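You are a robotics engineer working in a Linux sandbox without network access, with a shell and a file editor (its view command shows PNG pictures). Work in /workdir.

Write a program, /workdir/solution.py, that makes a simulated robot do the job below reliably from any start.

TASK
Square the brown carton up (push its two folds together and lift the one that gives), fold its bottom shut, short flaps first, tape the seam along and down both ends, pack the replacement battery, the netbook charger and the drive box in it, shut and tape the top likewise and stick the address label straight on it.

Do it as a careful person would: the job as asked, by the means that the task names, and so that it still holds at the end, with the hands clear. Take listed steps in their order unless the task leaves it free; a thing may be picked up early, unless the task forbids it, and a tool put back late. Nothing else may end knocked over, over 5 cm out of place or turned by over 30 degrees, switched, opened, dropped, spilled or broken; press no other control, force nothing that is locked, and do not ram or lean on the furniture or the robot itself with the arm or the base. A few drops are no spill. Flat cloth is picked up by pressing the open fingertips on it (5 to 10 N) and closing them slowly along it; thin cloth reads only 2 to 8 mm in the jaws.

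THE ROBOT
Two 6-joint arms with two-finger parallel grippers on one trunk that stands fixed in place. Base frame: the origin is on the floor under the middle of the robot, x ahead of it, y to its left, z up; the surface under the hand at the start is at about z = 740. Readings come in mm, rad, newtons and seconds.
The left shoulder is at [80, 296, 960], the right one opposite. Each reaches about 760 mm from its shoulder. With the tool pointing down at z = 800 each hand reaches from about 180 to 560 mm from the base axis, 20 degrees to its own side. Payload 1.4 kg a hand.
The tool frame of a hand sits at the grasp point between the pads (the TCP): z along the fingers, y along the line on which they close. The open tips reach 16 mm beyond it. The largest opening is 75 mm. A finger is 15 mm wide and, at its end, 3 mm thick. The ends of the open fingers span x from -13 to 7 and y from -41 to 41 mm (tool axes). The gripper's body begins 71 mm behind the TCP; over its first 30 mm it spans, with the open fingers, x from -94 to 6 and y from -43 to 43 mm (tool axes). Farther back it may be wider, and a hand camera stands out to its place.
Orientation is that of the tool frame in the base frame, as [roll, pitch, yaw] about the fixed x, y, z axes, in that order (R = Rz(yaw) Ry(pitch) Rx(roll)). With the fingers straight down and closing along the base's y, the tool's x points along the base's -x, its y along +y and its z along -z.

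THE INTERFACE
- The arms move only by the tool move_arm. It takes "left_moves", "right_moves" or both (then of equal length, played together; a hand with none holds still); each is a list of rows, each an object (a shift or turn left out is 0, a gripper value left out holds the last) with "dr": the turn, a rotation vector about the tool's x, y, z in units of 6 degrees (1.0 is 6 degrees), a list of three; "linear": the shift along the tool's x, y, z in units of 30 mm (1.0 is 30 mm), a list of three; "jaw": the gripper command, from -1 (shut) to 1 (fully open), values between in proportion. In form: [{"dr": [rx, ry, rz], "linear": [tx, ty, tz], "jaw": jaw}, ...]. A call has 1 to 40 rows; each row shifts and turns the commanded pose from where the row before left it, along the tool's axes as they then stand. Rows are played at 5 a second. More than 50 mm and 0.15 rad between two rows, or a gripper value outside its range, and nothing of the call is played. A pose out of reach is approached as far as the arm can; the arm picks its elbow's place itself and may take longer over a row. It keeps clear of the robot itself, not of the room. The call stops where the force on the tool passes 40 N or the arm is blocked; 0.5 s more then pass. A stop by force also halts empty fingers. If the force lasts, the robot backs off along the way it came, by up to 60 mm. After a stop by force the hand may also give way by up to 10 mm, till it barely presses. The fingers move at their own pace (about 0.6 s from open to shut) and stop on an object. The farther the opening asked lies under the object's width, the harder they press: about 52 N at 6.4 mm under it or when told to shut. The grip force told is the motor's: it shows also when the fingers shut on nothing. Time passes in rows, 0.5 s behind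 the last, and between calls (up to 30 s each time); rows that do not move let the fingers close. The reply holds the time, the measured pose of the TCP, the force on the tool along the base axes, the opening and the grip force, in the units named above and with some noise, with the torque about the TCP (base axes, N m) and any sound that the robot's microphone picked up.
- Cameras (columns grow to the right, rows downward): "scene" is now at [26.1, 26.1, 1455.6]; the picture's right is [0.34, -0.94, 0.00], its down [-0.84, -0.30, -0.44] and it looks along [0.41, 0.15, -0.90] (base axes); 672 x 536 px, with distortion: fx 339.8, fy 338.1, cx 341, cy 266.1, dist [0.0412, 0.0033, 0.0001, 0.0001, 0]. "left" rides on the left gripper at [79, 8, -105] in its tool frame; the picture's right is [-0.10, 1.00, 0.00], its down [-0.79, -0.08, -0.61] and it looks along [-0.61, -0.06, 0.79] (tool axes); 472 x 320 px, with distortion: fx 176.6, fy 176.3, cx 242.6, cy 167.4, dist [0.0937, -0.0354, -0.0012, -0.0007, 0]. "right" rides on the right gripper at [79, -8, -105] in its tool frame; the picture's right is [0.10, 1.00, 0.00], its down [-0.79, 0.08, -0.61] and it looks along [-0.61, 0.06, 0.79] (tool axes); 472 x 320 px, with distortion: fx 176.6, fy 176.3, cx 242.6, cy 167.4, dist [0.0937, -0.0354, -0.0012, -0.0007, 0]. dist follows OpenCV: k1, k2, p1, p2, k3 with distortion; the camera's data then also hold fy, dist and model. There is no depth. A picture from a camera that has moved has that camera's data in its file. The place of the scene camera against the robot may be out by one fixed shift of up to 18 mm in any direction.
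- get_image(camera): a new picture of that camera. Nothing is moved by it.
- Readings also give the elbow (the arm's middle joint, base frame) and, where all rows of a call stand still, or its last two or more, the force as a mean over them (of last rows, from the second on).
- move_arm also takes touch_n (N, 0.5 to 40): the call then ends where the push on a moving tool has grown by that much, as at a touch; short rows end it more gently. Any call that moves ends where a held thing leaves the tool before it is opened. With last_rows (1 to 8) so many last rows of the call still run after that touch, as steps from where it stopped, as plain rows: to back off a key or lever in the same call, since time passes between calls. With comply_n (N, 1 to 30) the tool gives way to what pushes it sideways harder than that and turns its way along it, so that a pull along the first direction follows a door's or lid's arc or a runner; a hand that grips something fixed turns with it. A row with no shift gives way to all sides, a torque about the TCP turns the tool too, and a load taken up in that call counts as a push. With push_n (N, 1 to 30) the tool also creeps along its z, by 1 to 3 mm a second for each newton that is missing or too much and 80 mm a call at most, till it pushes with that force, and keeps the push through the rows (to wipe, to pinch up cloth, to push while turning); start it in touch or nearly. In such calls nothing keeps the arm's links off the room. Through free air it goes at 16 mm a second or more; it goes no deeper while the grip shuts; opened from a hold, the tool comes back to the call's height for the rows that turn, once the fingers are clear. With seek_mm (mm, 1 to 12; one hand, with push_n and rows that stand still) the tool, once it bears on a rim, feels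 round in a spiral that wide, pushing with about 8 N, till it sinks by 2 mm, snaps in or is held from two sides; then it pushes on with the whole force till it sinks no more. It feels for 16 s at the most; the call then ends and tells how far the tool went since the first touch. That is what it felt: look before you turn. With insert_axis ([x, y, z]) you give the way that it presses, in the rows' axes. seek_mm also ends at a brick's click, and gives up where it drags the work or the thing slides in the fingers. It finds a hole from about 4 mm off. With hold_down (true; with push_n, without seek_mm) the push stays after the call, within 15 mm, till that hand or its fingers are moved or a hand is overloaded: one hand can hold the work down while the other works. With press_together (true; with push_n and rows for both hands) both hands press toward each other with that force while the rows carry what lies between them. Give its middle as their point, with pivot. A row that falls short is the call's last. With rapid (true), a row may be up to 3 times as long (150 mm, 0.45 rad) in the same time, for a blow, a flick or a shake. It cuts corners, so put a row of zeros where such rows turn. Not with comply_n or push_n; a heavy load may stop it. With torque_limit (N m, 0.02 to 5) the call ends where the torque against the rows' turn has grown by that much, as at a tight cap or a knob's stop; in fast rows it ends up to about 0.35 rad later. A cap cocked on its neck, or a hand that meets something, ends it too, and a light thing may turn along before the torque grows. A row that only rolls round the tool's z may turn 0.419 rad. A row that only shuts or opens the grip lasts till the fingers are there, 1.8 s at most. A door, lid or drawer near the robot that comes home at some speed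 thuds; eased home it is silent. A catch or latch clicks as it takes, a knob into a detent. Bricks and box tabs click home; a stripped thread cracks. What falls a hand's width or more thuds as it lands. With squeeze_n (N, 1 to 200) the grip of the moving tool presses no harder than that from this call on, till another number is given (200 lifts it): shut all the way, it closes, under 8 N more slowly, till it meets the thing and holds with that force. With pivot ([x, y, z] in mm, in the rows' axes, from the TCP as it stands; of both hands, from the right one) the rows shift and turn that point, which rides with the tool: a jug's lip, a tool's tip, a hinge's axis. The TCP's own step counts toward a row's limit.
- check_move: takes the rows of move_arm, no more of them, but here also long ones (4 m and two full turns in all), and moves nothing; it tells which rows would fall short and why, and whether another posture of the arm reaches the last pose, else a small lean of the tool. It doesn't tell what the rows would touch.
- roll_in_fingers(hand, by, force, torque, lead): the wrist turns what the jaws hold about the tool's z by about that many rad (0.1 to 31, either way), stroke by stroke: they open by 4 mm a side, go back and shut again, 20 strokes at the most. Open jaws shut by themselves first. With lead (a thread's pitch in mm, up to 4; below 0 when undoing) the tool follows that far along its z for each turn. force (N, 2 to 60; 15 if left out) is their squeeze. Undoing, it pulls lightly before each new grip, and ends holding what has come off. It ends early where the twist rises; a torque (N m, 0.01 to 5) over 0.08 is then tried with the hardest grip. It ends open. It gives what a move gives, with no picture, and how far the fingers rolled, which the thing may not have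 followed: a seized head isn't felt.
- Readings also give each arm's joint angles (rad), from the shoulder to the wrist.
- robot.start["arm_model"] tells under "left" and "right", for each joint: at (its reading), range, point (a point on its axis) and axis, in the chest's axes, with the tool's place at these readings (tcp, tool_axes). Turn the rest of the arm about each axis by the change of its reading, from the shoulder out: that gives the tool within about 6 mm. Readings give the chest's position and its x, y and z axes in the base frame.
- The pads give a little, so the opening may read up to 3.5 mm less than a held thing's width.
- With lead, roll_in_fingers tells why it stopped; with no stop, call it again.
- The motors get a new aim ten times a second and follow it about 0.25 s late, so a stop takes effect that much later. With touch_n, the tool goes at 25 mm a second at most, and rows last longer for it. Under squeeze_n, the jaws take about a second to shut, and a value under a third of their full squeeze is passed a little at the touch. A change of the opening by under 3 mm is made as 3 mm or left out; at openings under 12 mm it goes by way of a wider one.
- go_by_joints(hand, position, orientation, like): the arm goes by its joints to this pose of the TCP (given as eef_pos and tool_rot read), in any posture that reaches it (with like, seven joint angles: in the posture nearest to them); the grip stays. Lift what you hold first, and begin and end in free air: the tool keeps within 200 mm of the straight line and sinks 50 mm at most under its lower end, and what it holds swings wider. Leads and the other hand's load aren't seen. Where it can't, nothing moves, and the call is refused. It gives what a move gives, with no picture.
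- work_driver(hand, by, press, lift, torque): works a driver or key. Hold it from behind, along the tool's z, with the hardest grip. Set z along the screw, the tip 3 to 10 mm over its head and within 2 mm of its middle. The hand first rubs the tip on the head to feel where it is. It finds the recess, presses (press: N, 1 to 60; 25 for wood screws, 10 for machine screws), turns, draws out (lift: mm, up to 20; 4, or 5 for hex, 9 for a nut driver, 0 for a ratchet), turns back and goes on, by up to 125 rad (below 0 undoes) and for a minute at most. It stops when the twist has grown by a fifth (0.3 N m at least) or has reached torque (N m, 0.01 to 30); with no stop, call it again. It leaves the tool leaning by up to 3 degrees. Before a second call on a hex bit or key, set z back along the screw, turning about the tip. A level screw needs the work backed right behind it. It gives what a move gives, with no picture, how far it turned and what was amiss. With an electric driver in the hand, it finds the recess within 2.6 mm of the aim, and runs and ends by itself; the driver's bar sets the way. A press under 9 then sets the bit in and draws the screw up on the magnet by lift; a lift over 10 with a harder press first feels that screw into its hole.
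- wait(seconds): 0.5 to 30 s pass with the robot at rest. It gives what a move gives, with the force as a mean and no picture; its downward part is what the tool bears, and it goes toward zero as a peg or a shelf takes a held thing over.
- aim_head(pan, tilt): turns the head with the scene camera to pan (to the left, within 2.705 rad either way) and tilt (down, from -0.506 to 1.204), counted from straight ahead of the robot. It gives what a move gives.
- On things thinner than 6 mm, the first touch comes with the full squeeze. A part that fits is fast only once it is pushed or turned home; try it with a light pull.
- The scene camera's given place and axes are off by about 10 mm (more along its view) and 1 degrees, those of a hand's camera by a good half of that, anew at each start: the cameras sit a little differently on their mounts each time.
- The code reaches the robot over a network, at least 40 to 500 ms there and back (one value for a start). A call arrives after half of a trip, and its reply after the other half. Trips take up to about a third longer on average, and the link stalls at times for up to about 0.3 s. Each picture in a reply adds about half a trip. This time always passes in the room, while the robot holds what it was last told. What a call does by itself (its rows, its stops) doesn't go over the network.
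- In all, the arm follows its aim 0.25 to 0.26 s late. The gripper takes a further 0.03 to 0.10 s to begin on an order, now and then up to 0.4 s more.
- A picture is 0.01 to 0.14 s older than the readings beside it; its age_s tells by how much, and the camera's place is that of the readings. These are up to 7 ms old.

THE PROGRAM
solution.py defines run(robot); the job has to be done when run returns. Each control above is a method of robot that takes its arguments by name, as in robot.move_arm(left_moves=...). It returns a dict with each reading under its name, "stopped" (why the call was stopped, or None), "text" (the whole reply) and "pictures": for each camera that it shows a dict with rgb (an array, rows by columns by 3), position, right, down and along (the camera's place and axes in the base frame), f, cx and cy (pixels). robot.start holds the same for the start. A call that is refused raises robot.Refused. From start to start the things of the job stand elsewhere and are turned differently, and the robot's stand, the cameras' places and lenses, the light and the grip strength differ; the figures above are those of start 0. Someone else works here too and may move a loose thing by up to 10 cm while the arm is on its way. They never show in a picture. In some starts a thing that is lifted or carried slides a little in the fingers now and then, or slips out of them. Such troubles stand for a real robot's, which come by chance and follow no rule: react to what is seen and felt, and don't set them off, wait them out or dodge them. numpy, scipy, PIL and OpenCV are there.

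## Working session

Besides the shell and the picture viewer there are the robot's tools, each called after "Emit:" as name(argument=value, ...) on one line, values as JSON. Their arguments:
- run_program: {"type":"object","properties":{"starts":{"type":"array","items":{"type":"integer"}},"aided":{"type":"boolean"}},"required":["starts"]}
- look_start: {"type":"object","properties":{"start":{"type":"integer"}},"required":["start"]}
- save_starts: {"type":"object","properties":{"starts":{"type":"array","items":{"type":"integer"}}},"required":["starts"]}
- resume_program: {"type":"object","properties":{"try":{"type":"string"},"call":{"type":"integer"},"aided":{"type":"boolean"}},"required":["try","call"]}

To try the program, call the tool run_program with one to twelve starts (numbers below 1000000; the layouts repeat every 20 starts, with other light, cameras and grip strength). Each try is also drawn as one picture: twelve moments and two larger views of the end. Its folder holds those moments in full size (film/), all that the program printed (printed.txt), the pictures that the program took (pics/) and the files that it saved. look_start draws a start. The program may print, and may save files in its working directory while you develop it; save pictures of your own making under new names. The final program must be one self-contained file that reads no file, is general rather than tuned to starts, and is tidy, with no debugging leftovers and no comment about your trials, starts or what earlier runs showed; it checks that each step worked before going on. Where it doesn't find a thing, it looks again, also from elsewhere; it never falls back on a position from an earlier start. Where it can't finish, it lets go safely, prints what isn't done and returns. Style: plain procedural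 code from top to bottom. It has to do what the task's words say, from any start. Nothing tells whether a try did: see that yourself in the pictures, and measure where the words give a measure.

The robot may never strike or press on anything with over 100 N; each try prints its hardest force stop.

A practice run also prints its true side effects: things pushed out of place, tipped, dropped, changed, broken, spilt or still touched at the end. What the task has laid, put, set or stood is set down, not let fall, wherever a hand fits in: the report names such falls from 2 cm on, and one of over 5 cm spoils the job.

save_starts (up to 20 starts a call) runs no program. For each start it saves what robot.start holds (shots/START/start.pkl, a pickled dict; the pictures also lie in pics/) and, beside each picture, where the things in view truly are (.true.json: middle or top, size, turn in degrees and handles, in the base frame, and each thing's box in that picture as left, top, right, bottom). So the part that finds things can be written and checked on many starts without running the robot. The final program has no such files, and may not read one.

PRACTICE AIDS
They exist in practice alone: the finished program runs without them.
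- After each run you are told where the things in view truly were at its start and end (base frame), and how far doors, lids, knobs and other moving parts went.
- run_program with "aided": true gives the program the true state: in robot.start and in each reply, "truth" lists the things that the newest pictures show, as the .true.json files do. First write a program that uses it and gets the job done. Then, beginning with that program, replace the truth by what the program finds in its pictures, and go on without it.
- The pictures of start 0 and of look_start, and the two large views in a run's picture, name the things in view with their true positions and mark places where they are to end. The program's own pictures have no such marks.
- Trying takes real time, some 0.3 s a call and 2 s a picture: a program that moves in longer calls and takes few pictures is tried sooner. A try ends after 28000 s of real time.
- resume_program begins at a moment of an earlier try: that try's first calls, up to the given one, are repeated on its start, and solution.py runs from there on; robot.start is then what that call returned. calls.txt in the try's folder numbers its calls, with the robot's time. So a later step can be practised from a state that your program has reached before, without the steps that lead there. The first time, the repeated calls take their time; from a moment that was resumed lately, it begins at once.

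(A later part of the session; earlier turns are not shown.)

```bash
cd /workdir && cat src/handle.py src/debug.py; cat runs/066_start33/printed.txt | cut -c1-260
```

```text
# ---------------------------------------------------------------- finding, sliding and carrying things

def refit(view, thing, widest):
    """Fit a thing to a view, looking for it farther and farther off. Tells the share of its edges that fit."""
    expected, found = thing.state.copy(), []
    spread = vec(12, 12, 8, 0.01, 4, 4, 8, 8, 3)[:len(expected)]
    for reach, turns in ((0, ()), (35, np.arange(-20, 21, 4)), (125, np.arange(-48, 49, 6)), (300, np.arange(-90, 90, 7.5))):
        if reach <= widest and (not found or max(fit for fit, _ in found) < 0.64):
            thing.state = expected.copy()
            if reach:
                search(view, thing, expected[0] + vec(-reach, reach), expected[1] + vec(-reach, reach), expected[2] + turns)
            fit = adjust([view], [thing], [(thing.state, thing.state.copy(), spread)], (8, 5, 3))[0]
            found.append((fit - min(apart(thing.state, expected), 120) / 1500, thing.state))
    fit, thing.state = max(found, key=lambda one: one[0])
    if fit<0.6 or len(found)>1 or not callable(thing.model) and fit<0.7: print('   fit',thing.name,view.camera,*['%.2f'%f for f,_ in found],thing.state)
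    if fit < 0.42:
        thing.state = expected
    return fit


def locate(name, camera="scene"):
    """Find a thing anew, also where it has been moved. Tells how far it lay from where it was thought to be."""
    thing = things[name]
    expected = thing.state.copy()
    if camera == "scene" or refit(look(camera), thing, 125) < 0.42:
        park(*[arm for arm in bot.arms.values() if not len(arm.holds)])
        if refit(look("scene"), thing, 300) < 0.42:
            raise Trouble("the %s is not to be seen" % name)
        if camera != "scene":
            return np.inf
    return apart(thing.state, expected)


def still_there(name):
    """Whether a thing is where it was, as far as it shows past the arms. If not, it is found anew."""
    thing = things[name]
    expected = thing.state.copy()
    refit(look("scene"), thing, 125)
    if apart(thing.state, expected) < 12:
        thing.state = expected
        return True
    locate(name)
    return False


def apart(a, b):
    """The distance between two states, with a degree counted as 1.5 mm."""
    return size((a[..., :3] - b[..., :3]) * vec(1, 1, 1.5))


def tip_pose(point, R, at=TIP):
    return point - apply(R, at), R


def backed(pose, by):
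    """A pose drawn back along the fingers."""
    return pose[0] - pose[1][..., 2] * by, pose[1]


def raised(pose, by):
    return pose[0] + Z * by, pose[1]


def reach(arm, pose):
    travel(arm, pose)
    settle(arm)


def press(arm, path, push):
    """Follow a path in touch with something."""
    return follow((arm, path, push), learn=False)


def let_off(arm, by):
    """Stop pushing and leave from where the hand has got to."""
    here = pose_of(arm)
    press(arm, [here] * 2 + line(here, (here[0] + by, here[1]), 12), np.zeros(3))


def tools(tilts, turns=30, rolls=30):
    """Tool orientations at these angles from straight down, leaning to all sides and rolled all ways."""
    return np.array([turn(Z, az) @ turn(-Y, tilt) @ turn(Z, roll) @ tool_axes(-Z, X) for tilt in tilts
                     for az in (range(0, 360, turns) if tilt else (0,)) for roll in range(0, 360, rolls)])


def tilt_of(R):
    return np.degrees(np.arccos(np.clip(-R[..., 2, 2], -1, 1)))


def slide(name, goal, spots, jaw, force=5):
    """Slide a thing to a goal state by pressing the fingertips on one of some spots of its top."""
    thing = things[name]
    flat = thing.model is MODELS[name]
    R = tools((0, 15, 30, 42))
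    R = R[np.abs(R[:, 2, 1]) * jaw < 1]
    options = [tip_pose(spot + Z * 7.5 * np.abs(R[:, 2, :1]), R) for spot in spots]
    p, R = (np.concatenate(one) for one in zip(*options))
    for _ in range(3):
        ends = placed(np.array([thing.state[:3], goal[:3]])[:, None], (p, R))
        ease = {side: np.min([ease_of(arm, raised(ends, z), (name, "table"), NOBODY, jaw) for z in (0, 50)], axis=(0, 1)).clip(None, 20) - tilt_of(R) / 8
                for side, arm in bot.arms.items()}
        arm = bot.arms[max(SIDES, key=lambda side: ease[side].max())]
        k = ease[arm.side].argmax()
        if ease[arm.side][k] < -4:
            raise Trouble("the %s is out of reach" % name)
        park(other(arm))
        arm.jaw = jaw
        reach(arm, raised(placed(thing.state, (p[k], R[k])), 50))
        if locate(name, arm.side) > 25 if flat else not still_there(name):
            continue
        start, end = placed(thing.state, (p[k], R[k])), placed(goal, (p[k], R[k]))
        go(arm, *raised(start, 8), step=10)
        press(arm, line(arm.goal, start, 4) + [start] * 2, -Z * force)
        press(arm, line(start, end, 7), (unit(end[0] - start[0] + 1e-6) / 2 - Z) * force)
        for _ in range(2):
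            p_off, R_off = end[0] - pose_of(arm)[0], end[1] @ pose_of(arm)[1].T
            press(arm, line(arm.goal, (arm.goal[0] + p_off * vec(1, 1, 0), turn(Z, np.degrees(rotvec(R_off)[2])) @ arm.goal[1]), 4), arm.push)
        press(arm, [pose_of(arm)] * 2, -Z * force * 0.8)
        let_off(arm, Z * 50)
        thing.state[:3] = goal[:3]; cshow('slid',DBG.aid)
        locate(name, arm.side if flat else "scene")
        if apart(thing.state, goal) < 14:
            break


def item_grips(name, tilts=range(-45, 46, 15), shifts=(0,)):
    """Poses of a hand that holds an item across its width, in the item's frame."""
    flip, tilt, shift = grid_of((1, -1), tilts, shifts).T
    R = turn(Y, tilt) @ tool_axes(-Z, X * flip[:, None])
    height = 4 + 7.5 * np.abs(R[:, 2, 0]) + max(0, 2 * MODELS[name][0][2][2] - 22)
    return tip_pose(np.c_[shift, 0 * shift, height] + R[:, :, 2] * vec(8, 0, 0), R)


def open_for(name):
    return min(75, 2 * MODELS[name][0][2][1] + 20)


def held_balls(model, grip, spacing=28):
    balls = balls_of(model, spacing)
    return np.c_[(balls[:, :3] - grip[0]) @ grip[1], np.full(len(balls), 2.0)]


def grip_seen(arm, name, grip, cameras):
    """The hand's pose in the frame of what it holds, as some cameras show it: the thing may have slid between the pads."""
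    views, (p, R) = [look(camera) for camera in cameras], pose_of(arm)

    def slid(by):
        return shifted(grip, np.r_[grip[1] @ by[:3], grip[1] @ np.radians(by[3:])])

    def model(by):
        at, axes = slid(by)[0], R @ slid(by)[1].T
        return [(p + axes @ (middle - at) - Z * TABLE, axes @ own, *rest) for middle, own, *rest in MODELS[name]]

    thing = SimpleNamespace(model=model, state=np.zeros(9))
    free = [(thing.state, 0, vec(1e-3, 1e-3, 1e-3, 6, 0.7, 5, 0.7, 4, 0.7))] + [(view.nudge, 0, 2 * NUDGE_SPREAD) for view in views]
    fits = adjust(views, [thing], free, (9, 6, 4, 3))
    print('   in hand',name,cameras,np.round(fits,2),thing.state[3:]); DBG.held=thing
    return slid(thing.state[3:]) if max(fits) > 0.4 else grip


def take(arm, name, grip, jaw, width, squeeze, load):
    """Grip a thing. Tells whether it is in the hand; it is not if it had been moved or the jaws missed it."""
    thing = things[name]
    arm.jaw = jaw
    reach(arm, backed(placed(thing.state, grip), 55))
    if locate(name, arm.side) > 20:
        return False
    pose = placed(thing.state, grip)
    go(arm, *backed(pose, 30), step=10)
    stopped = go(arm, *pose, step=7)
    settle(arm)
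    set_jaw(arm, 0, squeeze_n=squeeze)
    print('take',name,arm.side,arm.width)
    if stopped or abs(arm.width - width) > 5:
        set_jaw(arm, jaw)
        go(arm, *backed(pose, 55), step=10, learn=False)
        return False
    arm.holds, arm.load = held_balls(MODELS[name], grip), (load[0], (load[1] - grip[0]) @ grip[1])
    del things[name]
    return True


def set_down(arm, pose, jaw):
    """Lower what the hand holds from a little above a pose till it rests, and open the jaws."""
    settle(arm)
    go(arm, *raised(pose, 2), step=6, learn=False)
    arm.load = None
    press(arm, [raised(pose, 1), pose, pose], np.zeros(3))
    set_jaw(arm, jaw)
    arm.holds = ()


WEIGHTS = {"battery": 3.0, "charger": 1.8, "drive box": 1.3}


def take_item(arm, name, grip):
    half = MODELS[name][0][2]
    return take(arm, name, grip, open_for(name), 2 * half[1] - 1, 14 if name == "drive box" else 35, (WEIGHTS[name], Z * half[2]))


def grip_ease(arm, name, states, grips):
    """The ease of each grip on an item in each state."""
    poses = placed(states[:, None], grips)
    return np.minimum(*[ease_of(arm, pose, ("table",), NOBODY, open_for(name), (name,)) for pose in (poses, backed(poses, 55))])


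def fetch_nearer(name):
    """Slide an item that no grip reaches to where one does."""
    now, balls = things[name].state, balls_of(MODELS[name])
    states = now + grid_of(range(-135, 76, 15), range(-75, 76, 15), (0,))
    ease = np.min([np.max([grip_ease(arm, name, states, item_grips(name)).max(1) for arm in bot.arms.values()], axis=0),
                   on_table(placed_balls(states, balls)).min(1) + 20] + [
                   gaps(placed_balls(on_way, balls), skip=(name, "table")).min(1) + 5 for on_way in (states, (states + now) / 2)], axis=0)
    slide(name, states[np.argmax(np.minimum(ease, 20) - apart(states, now) / 20)], [Z * 2 * MODELS[name][0][2][2]], 0)


def move_item(name, zones, handy=None):
    """Put an item down outside the first of some zones, and outside the others too if there is room.

    With handy, an arm and some grips, it is put where this arm can take it by one of these."""
    grips, balls = item_grips(name), balls_of(MODELS[name], 50)
    for _ in range(5):
        now = things[name].state
        states = grid_of(range(int(bot.table[0]) + 20, 560, 25), range(-400, int(bot.table[1]) - 30, 25), now[2] + np.arange(-90, 91, 22.5))
        spread = placed_balls(states, balls)
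        states = states[(gaps(spread, skip=(name, "table")).min(1) > 22) & (on_table(spread).min(1) > -12)]
        if handy:
            states = states[grip_ease(handy[0], name, states, handy[1]).max(1) > 10]
        inside = np.array([item_gap(name, states, zone) < 22 for zone in zones])
        cost = apart(states, now) / 60 + 200 * inside[0] + 7 * inside[1:].any(0) + 3 * inside[1:].sum(0)
        order = np.argsort(cost)[:900]
        options = []
        for arm in bot.arms.values():
            here = np.minimum(grip_ease(arm, name, now[None], grips)[0], 12)
            if here.max() > 2:
                usable = np.flatnonzero(here > 2)
                some = grips[0][usable], grips[1][usable]
                ease = np.minimum(grip_ease(arm, name, states[order], some), here[usable])
                score = ease - 100 * (ease < 2) - cost[order, None] - tilt_of(some[1]) / 12
                i, k = np.unravel_index(score.argmax(), score.shape)
                options.append((score[i, k], arm, (some[0][k], some[1][k]), states[order[i]]))
        if not options:
            fetch_nearer(name)
            continue
        score, arm, grip, goal = max(options, key=lambda option: option[0])
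        print('move',name,round(score),arm.side,now.round(),goal.round(),tilt_of(grip[1]).round())
        if score < -90:
            raise Trouble("no room for the " + name)
        park(other(arm))
        if take_item(arm, name, grip):
            go(arm, *raised(arm.goal, 45), step=10)
            travel(arm, raised(placed(goal, grip), 40))
            set_down(arm, placed(goal, grip), open_for(name))
            new_thing(name, *goal)
            go(arm, *backed(placed(goal, grip), 55), step=10)
            locate(name, arm.side)
            return
    raise Trouble("the %s could not be moved" % name)


def item_gap(name, states, zone):
    """How far an item lies from the low balls of a zone, for each of its states."""
    low = zone[zone[:, 2] - zone[:, 3] < TABLE + 45]
    cells = np.unique((low[:, :2] / 14).round(), axis=0) * 14
    origin, axes = frame_of(states)
    x, y = np.moveaxis(np.abs((cells - origin[:, None, :2]) @ axes[:, :2, :2]) - MODELS[name][0][2][:2], -1, 0)
    return corner_gap(x, y).min(1)


def clear(*zones):
    """Move the items out of the first zone; the other zones will be needed later."""
    for name in ITEMS:
        if name in things and item_gap(name, things[name].state[None], zones[0])[0] < 10:
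            move_item(name, zones)

import pickle,os,copy,time
np.set_printoptions(precision=1,suppress=True,linewidth=170)
DBG=SimpleNamespace(T={},n=0,aid=False)
NAMES={'battery':'replacement battery','charger':'netbook charger','drive box':'drive box','feeder':'label feeder','gun':'red tape gun','leaflet':'carton leaflet','carton':'brown carton'}
_call=call
def call(name,**args):
    r=_call(name,**args); DBG.n+=1
    for t in r.get('truth') or []: DBG.T[t['name']]=t
    for k in r:
        if k not in bot.robot.start and 'allow a turn' not in k and 'mean' not in k and 'hardest' not in k and k not in('taken','stops so far') and 'stopped in' not in k: print(f'  [{DBG.n}] {k}: {str(r[k])[:160]}')
    if r.get('stopped'): print(f'  [{DBG.n}] STOP',r['stopped'][:200])
    return r
def world(): return dict(arms={h:dict(vars(a)) for h,a in bot.arms.items()},T=DBG.T,n=DBG.n,bot={k:v for k,v in vars(bot).items() if k not in('robot','reply','arms')},
    things={n:{**vars(t),'model':t.model.__name__ if callable(t.model) else None if t.model is MODELS.get(n) else t.model} for n,t in things.items()})
def set_world(d):
    for h,a in bot.arms.items(): vars(a).update(d['arms'][h])
    vars(bot).update(d['bot']); DBG.T=d['T']; DBG.n=d['n']; things.clear()
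    for n,t in d['things'].items(): things[n]=SimpleNamespace(**{**t,'model':globals()[t['model']] if isinstance(t['model'],str) else t['model'] or MODELS.get(n)})
def keep(r,cam,tag):
    p=r['pictures'][cam]; cv2.imwrite(tag+'.png',p['rgb'][:,:,::-1]); pickle.dump(dict(p=p,truth=r.get('truth'),**world()),open(tag+'.pkl','wb'))
def snap(cam,tag): keep(call('get_image',camera=cam),cam,tag)
_view_from=view_from
def view_from(reply,camera):
    if bot.robot and 'stopped' in reply: keep(reply,camera,'v%03d_%s'%(DBG.n,camera))
    return _view_from(reply,camera)
def checkpoint(name,**extra):
    pickle.dump(dict(extra=extra,**world()),open(f'ck_{name}.pkl','wb')); print(f'== checkpoint {name} call {DBG.n}')
def restore(robot,path):
    L,R=connect(robot); d=pickle.load(open('/workdir/runs/'+path+'.pkl','rb')); set_world(d); take_readings(robot.start)
    return L,R,d['extra']
def angles(): return ' '.join('%s:%d'%(''.join(w[0] for w in n.split()[2:]),t['now']) for n,t in sorted(DBG.T.items()) if 'now' in t and abs(t['now'])>2.5 and not n.endswith(('back wall','right wall')) and not ('bottom' in n and t['now']>88))
def cpose():
    T=DBG.T; f=np.array(T['brown carton']['centre']); b=T['brown carton back wall']; n=-unit(b['axis']); v=f-np.array(b['centre']); v=unit(v-n*(v@n))
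    return (f+np.array(b['centre']))/2, np.column_stack([np.cross(v,n),v,n])
def cshow(tag='',fresh=False):
    if fresh: call('get_image',camera='scene')
    if 'brown carton' not in DBG.T: return print(f'#{DBG.n} {tag}')
    c,C=cpose(); t=DBG.T['brown carton']; print(f'#{DBG.n} {tag} c',c.round(),t['yaw'],'n',(C[:,2]*100).round().astype(int),angles())
def tshow(name,tag=''):
    t=DBG.T.get(NAMES[name],{}); print(f'#{DBG.n} {tag} {name} true',t.get('centre'),t.get('yaw'),t.get('tilt'),'mine',things[name].state if name in things else None)
def brief(arm,tag=''):
    p,R=pose_of(arm)
    print(f'   {tag} {arm.side[0]} p',p,'err',p-arm.goal[0],np.degrees(rotvec(R@arm.goal[1].T)),'felt',felt(arm),'w',arm.width)
def errs():
    print('  ',*['%s%s'%(n[:3],vec(*(t.state[:2]-DBG.T[NAMES[n]]['centre'][:2]),(t.state[2]-DBG.T[NAMES[n]]['yaw']+90)%180-90).round()) for n,t in things.items() if NAMES.get(n) in DBG.T])
def flapshow(arm):
    call('get_image',camera=arm.side); p,R=pose_of(arm); T=DBG.T
    k='brown carton back bottom flap' if things['carton'].state[3]>120 else min(('brown carton back top flap','brown carton front top flap'),key=lambda n:size(T[n]['centre']-p))
    print('   jaw',arm.jaw,arm.width,'flap in tool',((T[k]['centre']-p)@R).round(),'err',(p-arm.goal[0]).round(),angles())
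def heldshow():
    m=DBG.held.model(DBG.held.state[3:]); A=m[0][1]; o=m[0][0]+Z*TABLE-A@vec(35.4,9,29.4); t=DBG.T.get('red tape gun',{}); print('      centre',o+A@vec(0,0,29),'true',t.get('centre'),'z',A[:,2]*100,'roller',o+A@ROLLER,{k:v for k,v in t.items() if k not in('name','box','centre','size')})
drag [392.3  47.6 180. ] [400.   20.  247.5] left -1.0 1.0 0.0 0.0 102 9
   fit carton scene 0.59 0.59 0.61 [394.4  49.8 178.7  94.   -2.3  -0.1   3.    1.4  -3.1]
#583 dragged c [400.  19. 787.] 68.0 n [  0   0 100] lw:88
    l p [332.1  48.1 883.1] err [-0.5  0.1 -0.9] [0.  0.2 0.1] felt [ 0.1  0.  -0. ] w 2.7
pack battery [-0. 32.] left [np.float64(7.0), np.float64(4.0), np.float64(7.0), np.float64(-385.0)]
take battery left 45.8
   in hand battery ('left',) [0.8] [-0.4 -0.2  2.8  0.1 -2.2 -0.3]
    l p [421.3  -2.3 776.6] err [ 1.6 -2.8  3.4] [-0.9  0.1  0.4] felt [ 0.2  0.2 -0.9] w 45.8
  [634] STOP stopped in row 4 (left hand): the force on the tool passed its limit at 43 N (the readings are from after the stop); the commanded pose is now the measured one
#638 out c [388.  24. 787.] 67.0 n [  0   0 100] lw:88
   true in carton [12.5 15.8 16. ] -115.0 0
pack charger [-58. -13.] left [np.float64(7.0), np.float64(9.0), np.float64(7.0), np.float64(-504.0)]
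take charger left 39.7
   in hand charger ('left',) [0.9] [ 1.5 -0.1  2.2 -0.1 -0.6 -0.1]
    l p [398.8  80.1 788.2] err [ 1.2 -2.2 16.5] [-0.5 -0.5  0.2] felt [ 1.8  1.2 -6.8] w 39.7
    l p [402.3  81.9 788.5] err [ 6.9 -5.6 16.8] [-1.1 -2.  -0.4] felt [ 0.8  1.5 -6.4] w 39.7
    l p [400.6  88.8 788.1] err [ 7.4 -4.  16.4] [-1.1 -2.  -0.4] felt [ 0.7  1.4 -6.1] w 39.7
  [678] STOP stopped in row 1 (left hand): the force on the tool passed its limit at 40 N (the readings are from after the stop); the commanded pose is now the measured one
#682 out c [388.  25. 787.] 67.0 n [  0   0 100] lw:88
   true in carton [-59.2 -14.6  29. ] -114.0 30
pack drive box [ 50. -18.] left [np.float64(6.0), np.float64(-75.0), np.float64(6.0), np.float64(-480.0)]
   fit drive box left 0.65 [535.1 247.6 -27.8]
take drive box left 54.8
   fit carton scene 0.64 0.64 0.69 [388.8  31.  247.2  94.    0.6  -6.2   0.6  -3.2  -2.8]
   in hand drive box ('left',) [0.8] [-0.4  0.2 -0.1 -0.   0.1  0.1]
    l p [358.4  -9.3 792.6] err [ 0.7 -2.3 16.7] [-1.  -0.1  0.1] felt [-0.1 -0.9 -6.2] w 54.8
    l p [357.9 -16.6 792.1] err [ 5.5 -7.5 16.3] [-2.  -1.6  0. ] felt [-0.8 -0.2 -5.4] w 54.8
    l p [354.1 -14.4 791.9] err [ 6.9 -3.2 16.1] [-1.5 -1.7  0.4] felt [-1.1 -0.7 -5.6] w 54.8
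#735 out c [385.  19. 787.] 66.0 n [  0   0 100] lw:88
   true in carton [ 61.1 -24.   27. ] 69.0 20
#739 packed c [385.  19. 787.] 66.0 n [  0   0 100] lw:88
== checkpoint m call 739
tools 25 [ 5.  0. -9.] [-9.  0. -5.] [-5. -0. -9.] [ 9.  0. -5.]
#761 sh140 c [385.  19. 787.] 66.0 n [  0   0 100] ltf:125 lw:88 rtf:138
     [ 1.2  2.3 -2.5] [-1. -3.  2.] [-2.4 -4.5 -6.1] [12. 12. 12.]
#765 off c [385.  19. 787.] 66.0 n [  0   0 100] ltf:74 lw:88 rtf:81
Traceback (most recent call last):
  File "solution.py", line 2140, in run
    assert fold_short_flaps(); locate('carton'); cshow('short',True); checkpoint('n')
           ~~~~~~~~~~~~~~~~^^
AssertionError
```

View /workdir/tmp/m.png

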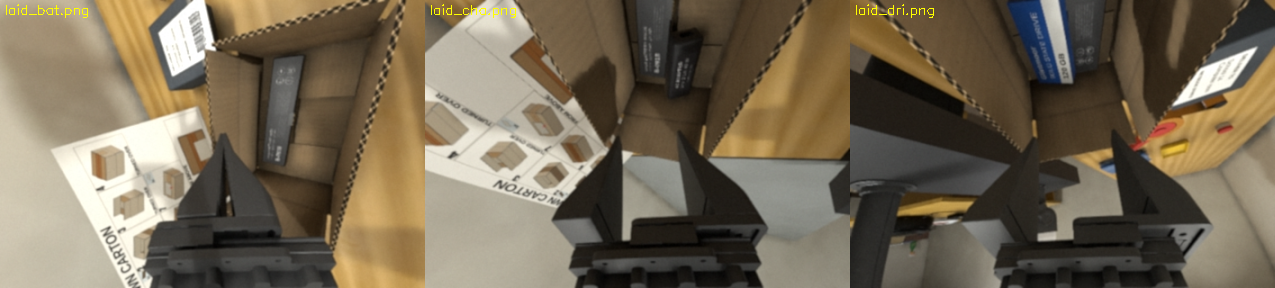

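```bash
cd /workdir && cat src/things.py src/room.py; sed -n 620,640p runs/066_start33/calls.txt | cut -c1-150
```

```text
# ---------------------------------------------------------------- the things of the job
# A thing has a state (x, y, turn in degrees, then any angles of its own) and a model: a list of parts, or a
# function of those angles that gives one. A part is a box with rounded upright edges and a kind of look.

TABLE = 740.0
DARK, WHITE, CARD, RED, BLUE, PAPER, ROLL, UNSEEN = range(8)
HALF = vec(113, 73, 45.5)       # half the squared carton: along the seam, across it, along its walls
FLAP = 70.0
ITEMS = ("battery", "charger", "drive box")
things = {}


def part(middle, half, kind, bevel=0.5, axes=np.eye(3)):
    return np.array(middle, float), axes, np.array(half, float), kind, bevel


MODELS = {
    "battery": [part((0, 0, 9), (93.5, 22.6, 8.4), DARK, 2)],
    "charger": [part((0, 0, 14), (45.5, 19.5, 12.6), DARK, 4)],
    "drive box": [part((0, 0, 11), (50, 28, 11), BLUE)],
    "feeder": [part((0, 0, 37), (60, 59, 36.2), DARK, 3), part((0, -25.2, 75), (38.4, 57.5, 0.2), WHITE)],
    "gun": [part((35.4, 9, 29.4), (53.4, 53.4, 24.4), ROLL, 53.4), part((35.2, 9.1, 54.4), (37.3, 37.3, 0.5), RED, 37.3),
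            part((-89.2, -18, 29.9), (64.6, 10.1, 14.3), RED, 5), part((141, -50.3, 28), (11.7, 11.7, 27.5), DARK, 11.7),
            part((110, -33, 28), (28, 22, 27), UNSEEN, 15), part((-15, -5, 3), (30, 30, 3), UNSEEN, 10)],
    "leaflet": [part((0, -28, 133), (210, 149, 1), PAPER, 0.5, turn(X, 63))],
    "carton": [part((140.8, 0, 6.3), (109.8, 116.2, 5.8), CARD), part((-39.6, 0, 3.7), (70.7, 114.6, 3.5), CARD),
               part((30, 79.5, 12), (2.9, 33, 0.1), DARK), part((30, -80, 12), (2.9, 33, 0.1), DARK)],
}


def flap_axes(inward, angle):
    """The way a flap points when it is folded in by an angle, and the way it moves on."""
    c, s = np.cos(np.radians(angle)), np.sin(np.radians(angle))
    return Z * c + inward * s, inward * c - Z * s


DIM = vec(4, 111.5, 71.5, 67, 108, 72, 71, 70, 113)


def hinges(rim):
    """Middle and inward direction of the hinges of the two short and the two long upper flaps."""
    return [(Z * (rim - DIM[0]) - way * DIM[1], way, 0) for way in (X, -X)] + [(Z * rim - way * DIM[2], way, 0) for way in (Y, -Y)]


def standing(state):
    """The opened carton on end: state is the height of its rim, the angles of its upper flaps and its skew."""
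    rim, skew, parts = state[0], turn(Z, -state[5]), []
    for k, (hinge, inward, _) in enumerate(hinges(rim)):
        hinge, inward = (hinge, skew @ inward) if k < 2 else (skew @ hinge, inward)
        wall = 2 * (hinge[2] - rim + HALF[2])
        panels = [(hinge, *flap_axes(inward, state[1 + k]), DIM[5 + k // 2], DIM[3 + k // 2]), (hinge, -Z, inward, wall, DIM[7 + k // 2]),
                  (hinge - Z * wall, -Z, inward, DIM[5 + k // 2], DIM[3 + k // 2])]
        parts += [part(start + along * length / 2, (length / 2, half, 1.5), CARD, axes=axes_of(along, np.cross(face, along), face))
                  for start, along, face, length, half in panels[:2 + int(rim > 120)]]
    return parts


def lying(state):
    """The same carton on its side, with the flaps of its state toward -y and the middle of its lowest wall as its place."""
    shift, over = turn(Z, -state[5]) @ Y * 71.5 + Y * 1.5 - Z * (state[0] - HALF[2]), turn(X, 90)
    return [(over @ (middle + shift), over @ axes, *rest) for middle, axes, *rest in standing(state)]


def taped(rim):
    return standing([rim, 90, 90, 90, 90, 0])


def new_thing(name, *state, model=None):
    things[name] = SimpleNamespace(name=name, state=vec(*state), model=model or MODELS[name])
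    return things[name]


def frame_of(state):
    """The place on the table and the axes that a state stands for."""
    return state[..., :3] * vec(1, 1, 0) + Z * TABLE, about(2, np.radians(state[..., 2]))


def placed(state, pose):
    """A pose that is given in the frame of a state, in the base frame."""
    origin, axes = frame_of(state)
    return origin + apply(axes, pose[0]), axes @ pose[1]


def placed_balls(state, balls):
    origin, axes = frame_of(state)
    return with_radii(origin[..., None, :] + balls[:, :3] @ back(axes), balls[:, 3])


def with_radii(middles, radii):
    return np.concatenate([middles, np.broadcast_to(np.asarray(radii)[:, None], middles.shape[:-1] + (1,))], -1)


def parts_of(thing, state=None):
    state = thing.state if state is None else state
    origin, axes = frame_of(state)
    model = thing.model(state[3:]) if callable(thing.model) else thing.model
    return [(origin + axes @ middle, axes @ own, *rest) for middle, own, *rest in model]


def balls_of(parts, spacing=28):
    """Points all over the surface of some parts, as balls without a radius."""
    balls = []
    for middle, axes, half, _, bevel in parts:
        grid = np.stack(np.meshgrid(*[np.linspace(-1, 1, int(2 * h / spacing) + 2) for h in half]), -1).reshape(-1, 3)
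        grid = grid[np.abs(grid).max(1) == 1] * half
        core = np.clip(grid[:, :2], bevel - half[:2], half[:2] - bevel)
        grid[:, :2] = core + (grid[:, :2] - core) * (bevel / np.maximum(size(grid[:, :2] - core), bevel))[:, None]
        balls.append(np.c_[middle + grid @ axes.T, np.zeros(len(grid))])
    return np.vstack(balls)

# ---------------------------------------------------------------- keeping clear of things

HAND = np.array([(-12, 22, -86, 26), (-12, -22, -86, 26), (-72, 22, -86, 26), (-72, -22, -86, 26), (-44, 0, -125, 36),
                 (20, 0, -128, 10), (48, 0, -124, 10), (90, 0, -112, 21)], float)     # balls: tool x, y, z, radius
FINGER = np.array([(0, 2, 10, 6), (-4, 3, -3, 8), (-10, 5, -20, 12), (-16, 8, -38, 16), (-10, 14, -58, 17),
                   (-40, 10, -60, 15)], float)
CHEST = part((0, 0, 820), (160, 425, 80), UNSEEN)
NECK = part((0, 0, 1200), (45, 45, 300), UNSEEN, 30)
PARKED = vec(-0.95, 0.0, 1.25, 1.2, np.pi / 2, 0)
NOBODY = np.array([[0, 0, -999, 1.0]])


def hand_balls(jaw, holds=()):
    """Balls that cover the fingers (the first twelve), what they hold and the hand, in the tool's axes."""
    finger = FINGER + vec(0, jaw / 2, 0, 0)
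    return np.vstack([finger, finger * vec(1, -1, 1, 1), np.reshape(holds, (-1, 4)), HAND])


def balls_at(pose, balls):
    return with_radii(pose[0][..., None, :] + balls[:, :3] @ back(pose[1]), balls[:, 3])


def body(arm, q, jaw=None, holds=None):
    """The balls of the hand, and then those of the arm."""
    p, R, pts, axes = forward(arm.side, q + arm.cal[:6])
    hand = hand_balls(arm.jaw if jaw is None else jaw, arm.holds if holds is None else holds)
    shoulder, elbow, wrist, knuckle = (pts[..., i, :] for i in (1, 2, 3, 4))
    along = (245 * (wrist - elbow) + 60 * np.cross(axes[..., 2, :], wrist - elbow)) / (245 ** 2 + 60 ** 2)
    links = [knuckle, knuckle + axes[..., 4, :] * (50 if arm.side == "left" else -50), elbow]
    links += [wrist - along * d for d in range(0, 251, 50)] + [elbow + (shoulder - elbow) * u for u in (0.25, 0.5)]
    middles = np.concatenate([p[..., None, :] + hand[:, :3] @ back(R), np.stack(links, -2)], -2) + arm.cal[6:9]
    return with_radii(middles, np.r_[hand[:, 3], 40, 36, 55, [42] * 6, 45, 45])


def corner_gap(a, b):
    return np.where((a > 0) & (b > 0), np.sqrt(a * a + b * b), np.maximum(a, b))


def box_gap(balls, box):
    """Each ball's distance from a part."""
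    x, y, z = np.moveaxis(np.abs((balls[..., :3] - box[0]) @ box[1]) - box[2], -1, 0)
    return corner_gap(corner_gap(x + box[4], y + box[4]) - box[4], z) - balls[..., 3]


def ball_gap(a, b):
    """Each of the balls a's distance from the nearest of the balls b."""
    square = (a[..., :3] ** 2).sum(-1)[..., None] + (b[..., :3] ** 2).sum(-1)[..., None, :] - 2 * a[..., :3] @ back(b[..., :3])
    return (np.sqrt(np.maximum(square, 0)) - b[..., None, :, 3]).min(-1) - a[..., 3]


def thing_gap(balls, thing, state=None):
    return np.min([box_gap(balls, piece) for piece in parts_of(thing, state)], axis=0)


def imagined(arm, **changes):
    return SimpleNamespace(**{**vars(arm), **changes})


def other(arm):
    return bot.arms["right" if arm.side == "left" else "left"]


def gaps(balls, partner=NOBODY, skip=()):
    """Each ball's distance from the table, the things on it, the trunk and the other arm."""
    gap = np.minimum(np.minimum(box_gap(balls, CHEST), box_gap(balls, NECK)), ball_gap(balls, partner) - 25)
    if "table" not in skip:
        gap = np.minimum(gap, balls[..., 2] - balls[..., 3] - TABLE)
    for thing in things.values():
        if thing.name not in skip:
            gap = np.minimum(gap, thing_gap(balls, thing))
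    return gap


def ease_of(arm, pose, touching=(), partner=None, jaw=None, without=()):
    """How comfortable poses are: the least of their clearance in mm and their joints' room.

    The fingers and what they hold may be at the things named in touching; those named in without don't count."""
    q, margin = joints_for(arm, *pose)
    ease = np.array(np.degrees(margin) * 1.5 - 50 * (margin < 0))
    balls = body(arm, q[margin >= 0], jaw)
    partner = body(other(arm), other(arm).q) if partner is None else partner
    near = 12 + len(arm.holds)
    gap = np.minimum(gaps(balls[:, :near], partner, touching + without).min(-1), gaps(balls[:, near:], partner, without).min(-1))
    ease[margin >= 0] = np.minimum(ease[margin >= 0], gap)
    return ease[()]


def joint_steps(vias, step):
    """Joint angles along straight legs from via to via, about step rad apart."""
    legs = []
    for a, b in zip(vias, vias[1:]):
        length = np.abs((b - a) * vec(1.5, 1.5, 1.2, 1, 1, 0.7)).max()
        legs.append(a + (b - a) * eased(int(np.ceil(length / step)) + 1)[:, None])
    return np.vstack(legs)


def route(arm, goal, want=30.0):
    """Joint angles along a way to the goal angles that keeps clear, or None."""
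    start = joints_for(arm, *arm.goal)[0]
    partner = body(other(arm), other(arm).q)
    ends = [(q, gaps(body(arm, q), partner)) for q in (start, goal)]
    chance, up = np.random.default_rng(0), vec(0, -0.3, -0.1, 0.1, 0, 0)
    lowest = np.maximum(JOINT_LO + 0.1, vec(-9, -9, 0.45, -9, -9, -9))
    least, best = np.inf, None
    for trial in range(600):
        if trial == 0:
            vias = []
        elif trial < 8:
            vias = [(start + goal) / 2 + up * trial / 2] if trial % 2 else [start + up * trial / 3, goal + up * trial / 3]
        elif trial % 3 == 2 and len(best) > 2:
            vias = [q + chance.normal(0, 0.12, 6) for q in best[1:-1]]
        else:
            vias = [start + (goal - start) * u + up * chance.uniform(0, 2) + chance.normal(0, min(0.15 + trial / 400, 0.7), 6)
                    for u in ((0.5,), (0.15, 0.85))[trial % 2]]
        vias = [start] + [np.clip(q, lowest, JOINT_HI - 0.1) for q in vias] + [goal]
        qs = joint_steps(vias, 0.09)
        allowed = np.minimum(*[gap - 3 + 25 * np.abs(qs - q).max(1)[:, None] for q, gap in ends])
        lack = (np.minimum(allowed, want) - gaps(body(arm, qs), partner)).max()
        if lack < least:
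            least, best = lack, vias
        if least <= trial / 25 and least < want - 8:
            return joint_steps(best, 0.085)
    return None


def travel(arm, pose, **options):
    """Take a hand through free air to a pose."""
    goal, margin = joints_for(arm, *pose)
    qs = route(arm, goal) if margin > 0 else None
    if qs is None:
        raise Trouble("the %s arm finds no free way" % arm.side)
    path = list(zip(*true_pose(arm.side, qs + flex(arm, qs), arm.cal)))
    stopped = follow((arm, path, np.zeros(3)), **options)
    if stopped:
        raise Trouble("the %s arm was stopped on its way: %s" % (arm.side, stopped))


def park(*arms):
    for arm in arms:
        if np.abs(arm.q - PARKED).max() > 0.15:
            travel(arm, true_pose(arm.side, PARKED, arm.cal))
620 1387.8 s move_arm
621 1389.2 s move_arm
622 1390.6 s move_arm
623 1392.0 s move_arm
624 1393.6 s move_arm
625 1395.1 s move_arm
626 1397.5 s move_arm
627 1400.6 s move_arm
628 1403.4 s move_arm
629 1405.9 s move_arm
630 1407.3 s move_arm
631 1408.6 s move_arm
632 1410.1 s move_arm
633 1411.5 s move_arm
634 1413.0 s move_arm
635 1416.2 s move_arm
636 1418.8 s move_arm
637 1422.2 s move_arm
638 1422.5 s get_image
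639 1431.2 s move_arm
640 1432.6 s move_arm
```

```bash
cd /workdir && cat src/fold.py
```

```text
# ---------------------------------------------------------------- folding the flaps
# In the frame of the standing carton, x runs along the seam. Flaps 0 and 1 are the short ones, 2 and 3 the long ones.

SHANK = np.r_[2:6, 8:20]


def on_flap(rim, flap, angle):
    """Where the fingertips bear on a flap that is folded in by an angle."""
    hinge, inward, _ = hinges(rim)[flap]
    along, onward = flap_axes(inward, angle)
    return hinge + along * np.interp(angle, [0, 90, 135], [58, 50, 54] if flap < 2 else [56, 50, 50]) - onward * 4


def behind(rim, flap, angle, off=4):
    """Where the fingertips back the carton: low on a flap that still stands, else on the wall under it."""
    hinge, inward, _ = hinges(rim)[flap]
    return hinge - inward * off + (flap_axes(inward, angle)[0] * 16 if angle < 35 else -Z * 10)


def ranked_tools(arm, state, stages, best_way, R=tools((0, 15, 30, 45, 60, 72))):
    """Orientations for the fingers in the carton's frame, best first, their scores and the arm's balls.

    Each stage is the carton's parts and the place of the fingertips, which alone may touch it."""
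    cost = 13 * size(R[:, :, 2] - unit(best_way))
    ease = np.full(len(R), 30.0)
    for parts, point in stages:
        R, cost, ease = (a[ease > 0] for a in (R, cost, ease))
        pose = placed(state, tip_pose(point, R))
        gap = thing_gap(body(arm, joints_for(arm, *pose)[0], 0), SimpleNamespace(model=parts, state=state))
        ease = np.min([ease, ease_of(arm, pose, ("table",), NOBODY, 0, ITEMS + ("carton",)), 10 + 3 * gap[:, SHANK].min(1), gap[:, 20:].min(1)], axis=0)
    best = np.argsort(cost - ease)[:min(25, (ease > 0).sum())]
    poses = placed(state, tip_pose(np.array([point for _, point in stages]), R[best, None]))
    return R[best], (ease - cost)[best], body(arm, joints_for(arm, *poses)[0], 0)


def best_pair(left, right):
    """The score and the orientations of the best pair out of two rankings, with the arms clear of each other."""
    if not len(left[0]) or not len(right[0]):
        return -99, None
    gap = ball_gap(left[2][:, None], right[2])
    gap[..., :12] += 12
    score = (left[1][:, None] + right[1] + np.minimum(left[1][:, None], right[1])) / 3 + np.minimum(gap.min((2, 3)) - 45, 0)
    i, k = np.unravel_index(score.argmax(), score.shape)
    return score[i, k], (left[0][i], right[0][k])


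def flaps_by_hand(state, flaps):
    """Two opposite flaps, the left hand's first."""
    return sorted(flaps, key=lambda flap: -(frame_of(state)[1] @ hinges(0)[flap][0])[1])


def square_on(flap):
    """Orientations in which both open fingers meet a short flap alike."""
    inward = hinges(0)[flap][1]
    return np.array([tool_axes(inward * lean - Z, inward * camera_side) for lean in (0.6, 0.85) for camera_side in (1, -1)])


def folding_ease(states, rim):
    """How well the hands reach the short flaps square on, for each of the carton's states."""
    states = np.c_[states[:, :2], states[:, 2] % 180]
    return np.min([np.max([least_ease(arm, states, [tip_pose(on_flap(rim, flap, angle), R) for angle in (-20, 45, 148)], 40)
                           for R in square_on(flap)], axis=0) for arm, flap in zip(bot.arms.values(), (1, 0))], axis=0)


def short_flap_tools(state):
    """Until its bottom is taped the carton shears away from any push that is not square on."""
    rankings = []
    for arm, flap in zip(bot.arms.values(), flaps_by_hand(state, (0, 1))):
        stages = [(standing([state[3], max(a, 0), max(a, 0), 0, 0, 0]), on_flap(state[3], flap, a)) for a in (90, -20, 0, 45, 135)]
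        rankings.append(ranked_tools(arm, state, stages, hinges(0)[flap][1] * 0.6 - Z, square_on(flap)))
    return best_pair(*rankings)


def long_flap_tools(state):
    rankings = []
    for arm, flap in zip(bot.arms.values(), flaps_by_hand(state, (2, 3))):
        fold = [(standing([state[3], 90, 90, max(a, 0) * (flap == 2), max(a, 0) * (flap == 3), 0]), on_flap(state[3], flap, a)) for a in (-20, 0, 90)]
        anvil = [(standing([state[3], 90, 90, 0, 0, 0]), behind(state[3], flap, angle)) for angle in (50, 50, 0)]
        rankings.append(ranked_tools(arm, state, fold + anvil if arm.side == "left" else anvil + fold, hinges(0)[flap][1] - Z * 0.8))
    return best_pair(*rankings)


def folding_place(rim):
    """A place on the way from the work place to the robot's middle where the short flaps can be folded."""
    states = states_between(bot.work, vec(370, np.clip(bot.work[1], -60, 60), 90), 16)
    clear = room_for(states, balls_of([part(Z * 40, (113, 73, 40), CARD)]))[0]
    return states[np.argmax([min(short_flap_tools(np.r_[state, rim])[0], gap, 16) - k / 3 for k, (state, gap) in enumerate(zip(states, clear))])]


def drag(goal):
    """Pinch an upright long flap and slide the standing carton to a goal."""
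    carton = things["carton"]
    side, camera_side, lean, shift = grid_of((1, -1), (1, -1), range(-40, 41, 10), (-60, 0, 60)).T
    for _ in range(6):
        inset = 48 * np.sin(np.radians(carton.state[np.where(side > 0, 7, 6)]))
        grips = np.c_[shift, side * (71.5 - inset), 0 * side + carton.state[3] + 48], turn(Y, lean) @ tool_axes(-Z, X * camera_side[:, None])
        goal = facing(carton.state, goal)
        if apart(carton.state, goal) < 12:
            return
        states, options = states_between(carton.state, goal, 16), []
        for arm in bot.arms.values():
            ease = ease_of(arm, placed(states[:, None], raised(grips, 42)), (), NOBODY, 36, ITEMS + ("carton",))
            ease[0] = np.min([ease_of(arm, placed(carton.state, raised(grips, z)), ("carton",), NOBODY, 36) for z in (0, 55)], axis=0)
            ease = np.minimum.accumulate(ease)
            score = (ease > 3).sum(0) * 10 + ease[-1].clip(0, 12) - np.abs(lean) / 20 - np.abs(shift) / 30
            options.append((score.max(), arm, score.argmax(), states[(ease[:, score.argmax()] > 3).sum() - 1]))
        score, arm, k, end = max(options, key=lambda option: option[0])
        print('drag',carton.state[:3],end,arm.side,side[k],camera_side[k],lean[k],shift[k],round(score),len(states))
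        if score < 15:
            break
        grip = grips[0][k], grips[1][k]
        clear(swept(carton.state, end, (113, 73, 30)))
        park(other(arm))
        arm.jaw = 36
        reach(arm, placed(carton.state, raised(grip, 55)))
        if not still_there("carton"):
            continue
        go(arm, *placed(carton.state, grip), step=8)
        settle(arm)
        set_jaw(arm, 0, squeeze_n=30)
        if 0.5 < arm.width < 8:
            follow((arm, [placed(state, raised(grip, 2)) for state in states_between(carton.state, end)]))
            settle(arm)
            carton.state[:3] = end
        cshow('dragged',DBG.aid); brief(arm)
        set_jaw(arm, 36)
        go(arm, *raised(arm.goal, 55), step=10)
        locate("carton")
    raise Trouble("the carton could not be slid to its place")


def tip_path(state, R, points):
    return [placed(state, tip_pose(point, R)) for point in points]


def flap_move(arm, state, flap, R, last, angle):
    """The move that takes a flap on from one angle to the next, with the push that it is felt to need."""
    inward = frame_of(state)[1] @ hinges(0)[flap][1]
    before, after = np.interp([last, angle], *(([0, 45], [0, 5.6]) if flap < 2 else ([0, 18, 30], [0, 8.5, 7.5])))
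    push = turn(np.cross(Z, inward), angle - last) @ (0.75 * felt(arm) + 0.25 * before * flap_axes(inward, last)[1])
    along, onward = flap_axes(inward, angle)
    push = push + (after - before) * onward - along * (push @ along) / 2
    return arm, tip_path(state, R, [on_flap(state[3], flap, a) for a in np.linspace(last, angle, 4)[1:]]), push * min(1, 14 / size(push))


def lag(arm):
    return size(pose_of(arm)[0] - arm.goal[0])


def come_to_flaps(choose, flaps, jaw):
    """Bring the fingers before two opposite flaps. Tells the arm, its flap and its orientation for each."""
    carton = things["carton"]
    for _ in range(4):
        score, pair = choose(carton.state)
        if score < 4 or flaps != (0, 1):
            drag(folding_place(carton.state[3]) if flaps == (0, 1) else bot.work)
            score, pair = choose(carton.state)
        print('tools',round(score),*[x for R in pair for x in ((R[:,2]*10).round(),(R[:,0]*10).round())])
        hands = list(zip(bot.arms.values(), flaps_by_hand(carton.state, flaps), pair))
        for arm, flap, R in hands:
            arm.jaw = jaw
            travel(arm, placed(carton.state, tip_pose(on_flap(carton.state[3], flap, -28), R)))
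        settle(*bot.arms.values())
        if still_there("carton"):
            return hands
    raise Trouble("the carton does not stay in its place")


def leave_flaps(hands):
    follow(*[(arm, line(arm.goal, raised(backed(arm.goal, 55), 25))) for arm, _, _ in hands], learn=False)


def fold_short_flaps():
    """Fold both short flaps far in at once, so that they spring back to level."""
    hands = come_to_flaps(short_flap_tools, (0, 1), 40)
    state = things["carton"].state

    def sweep(angles):
        follow(*[(arm, tip_path(state, R, [on_flap(state[3], flap, a) for a in angles]), np.zeros(3)) for arm, flap, R in hands],
               learn=False, rest=0)

    sweep(np.linspace(-22, 0, 5))
    angles = list(range(0, 141, 10)) + [148, 148]
    for last, angle in zip(angles, angles[1:]):
        stopped = follow(*[flap_move(arm, state, flap, R, last, angle) for arm, flap, R in hands], learn=False)
        off = np.inf if stopped else max(lag(arm) for arm, _, _ in hands)
        if off > 25:
            break
        if angle in (140,148): cshow('sh%d'%angle,DBG.aid); print('    ',*[x for a,_,_ in hands for x in (felt(a),(pose_of(a)[0]-a.goal[0]).round())])
    else:
        call("wait", seconds=2)
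        state[4:6] = 90
    sweep(np.linspace(angle - 8, max(angle - 90, -20), 9))
    leave_flaps(hands)
    cshow('off',DBG.aid)
    return off < 18


def crease(hand, backer, far):
    """Fold a long flap to an angle, with the other hand behind the carton."""
    (arm, flap, R), (anvil, opposite, anvil_R), state = hand, backer, things["carton"].state
    angles = [a for a in (0, 5, 10, 15, 21, 27, 34, 44, 55, 65, 75, 85, 92, 92) if min(state[4 + flap], 40) - 6 < a <= far]
    before, at = tip_path(state, R, [on_flap(state[3], flap, angles[0] + a) for a in (-25, 0)])
    slope = np.tan(np.radians(state[4 + opposite] + 8)) if state[4 + opposite] < 35 else 0.1
    near, backing = tip_path(state, anvil_R, [behind(state[3], opposite, state[4 + opposite], off) for off in (20, 4)])
    inward = frame_of(state)[1] @ hinges(0)[flap][1]
    follow((arm, line(arm.goal, before, 10)), (anvil, line(anvil.goal, near, 10)))
    settle(arm, anvil)
    follow((arm, line(before, at, 6)), (anvil, line(near, backing, 6)))
    for last, angle in zip(angles, angles[1:]):
        move = flap_move(arm, state, flap, R, last, angle)
        went = not follow(move, (anvil, [backing], -(inward + Z * slope) * max(move[2] @ inward, 0)), learn=False) and lag(arm) < 24
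        if angle in(15,34,55): cshow('lg%d'%angle,DBG.aid); print('    ',*[x for a in (arm,anvil) for x in (felt(a),(pose_of(a)[0]-a.goal[0]).round())])
        if not went:
            break
    if went and far > 90:
        call("wait", seconds=2)
    state[4 + flap] = went * np.interp(far, [34, 92], [16, 53])
    path = tip_path(state, R, [on_flap(state[3], flap, a) for a in np.linspace(angle, state[4 + flap] - 20, 7)[1:]])
    follow((arm, path, np.zeros(3)), (anvil, [backing] * 4 + line(backing, near, 8), np.zeros(3)), learn=False)
    cshow('off',DBG.aid)


def fold_long_flaps():
    """Crease the long flaps so that they stay half shut.

    A push on a stiff flap tips the empty carton unless it is backed as high up, so there the first flap is only broken
    until the second is done. A flap that catches on the edge of a short one is free once the other has pressed that down."""
    first, second = sorted(come_to_flaps(long_flap_tools, (2, 3), 0), key=lambda hand: hand[1])
    state = things["carton"].state
    for hand, backer, far in ((first, second, 34 if state[3] > 120 else 92), (second, first, 92), (first, second, 92)):
        if state[4 + hand[1]] < far * 0.45:
            crease(hand, backer, far)
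    leave_flaps((first, second))
    return min(state[6:8]) > 41
```

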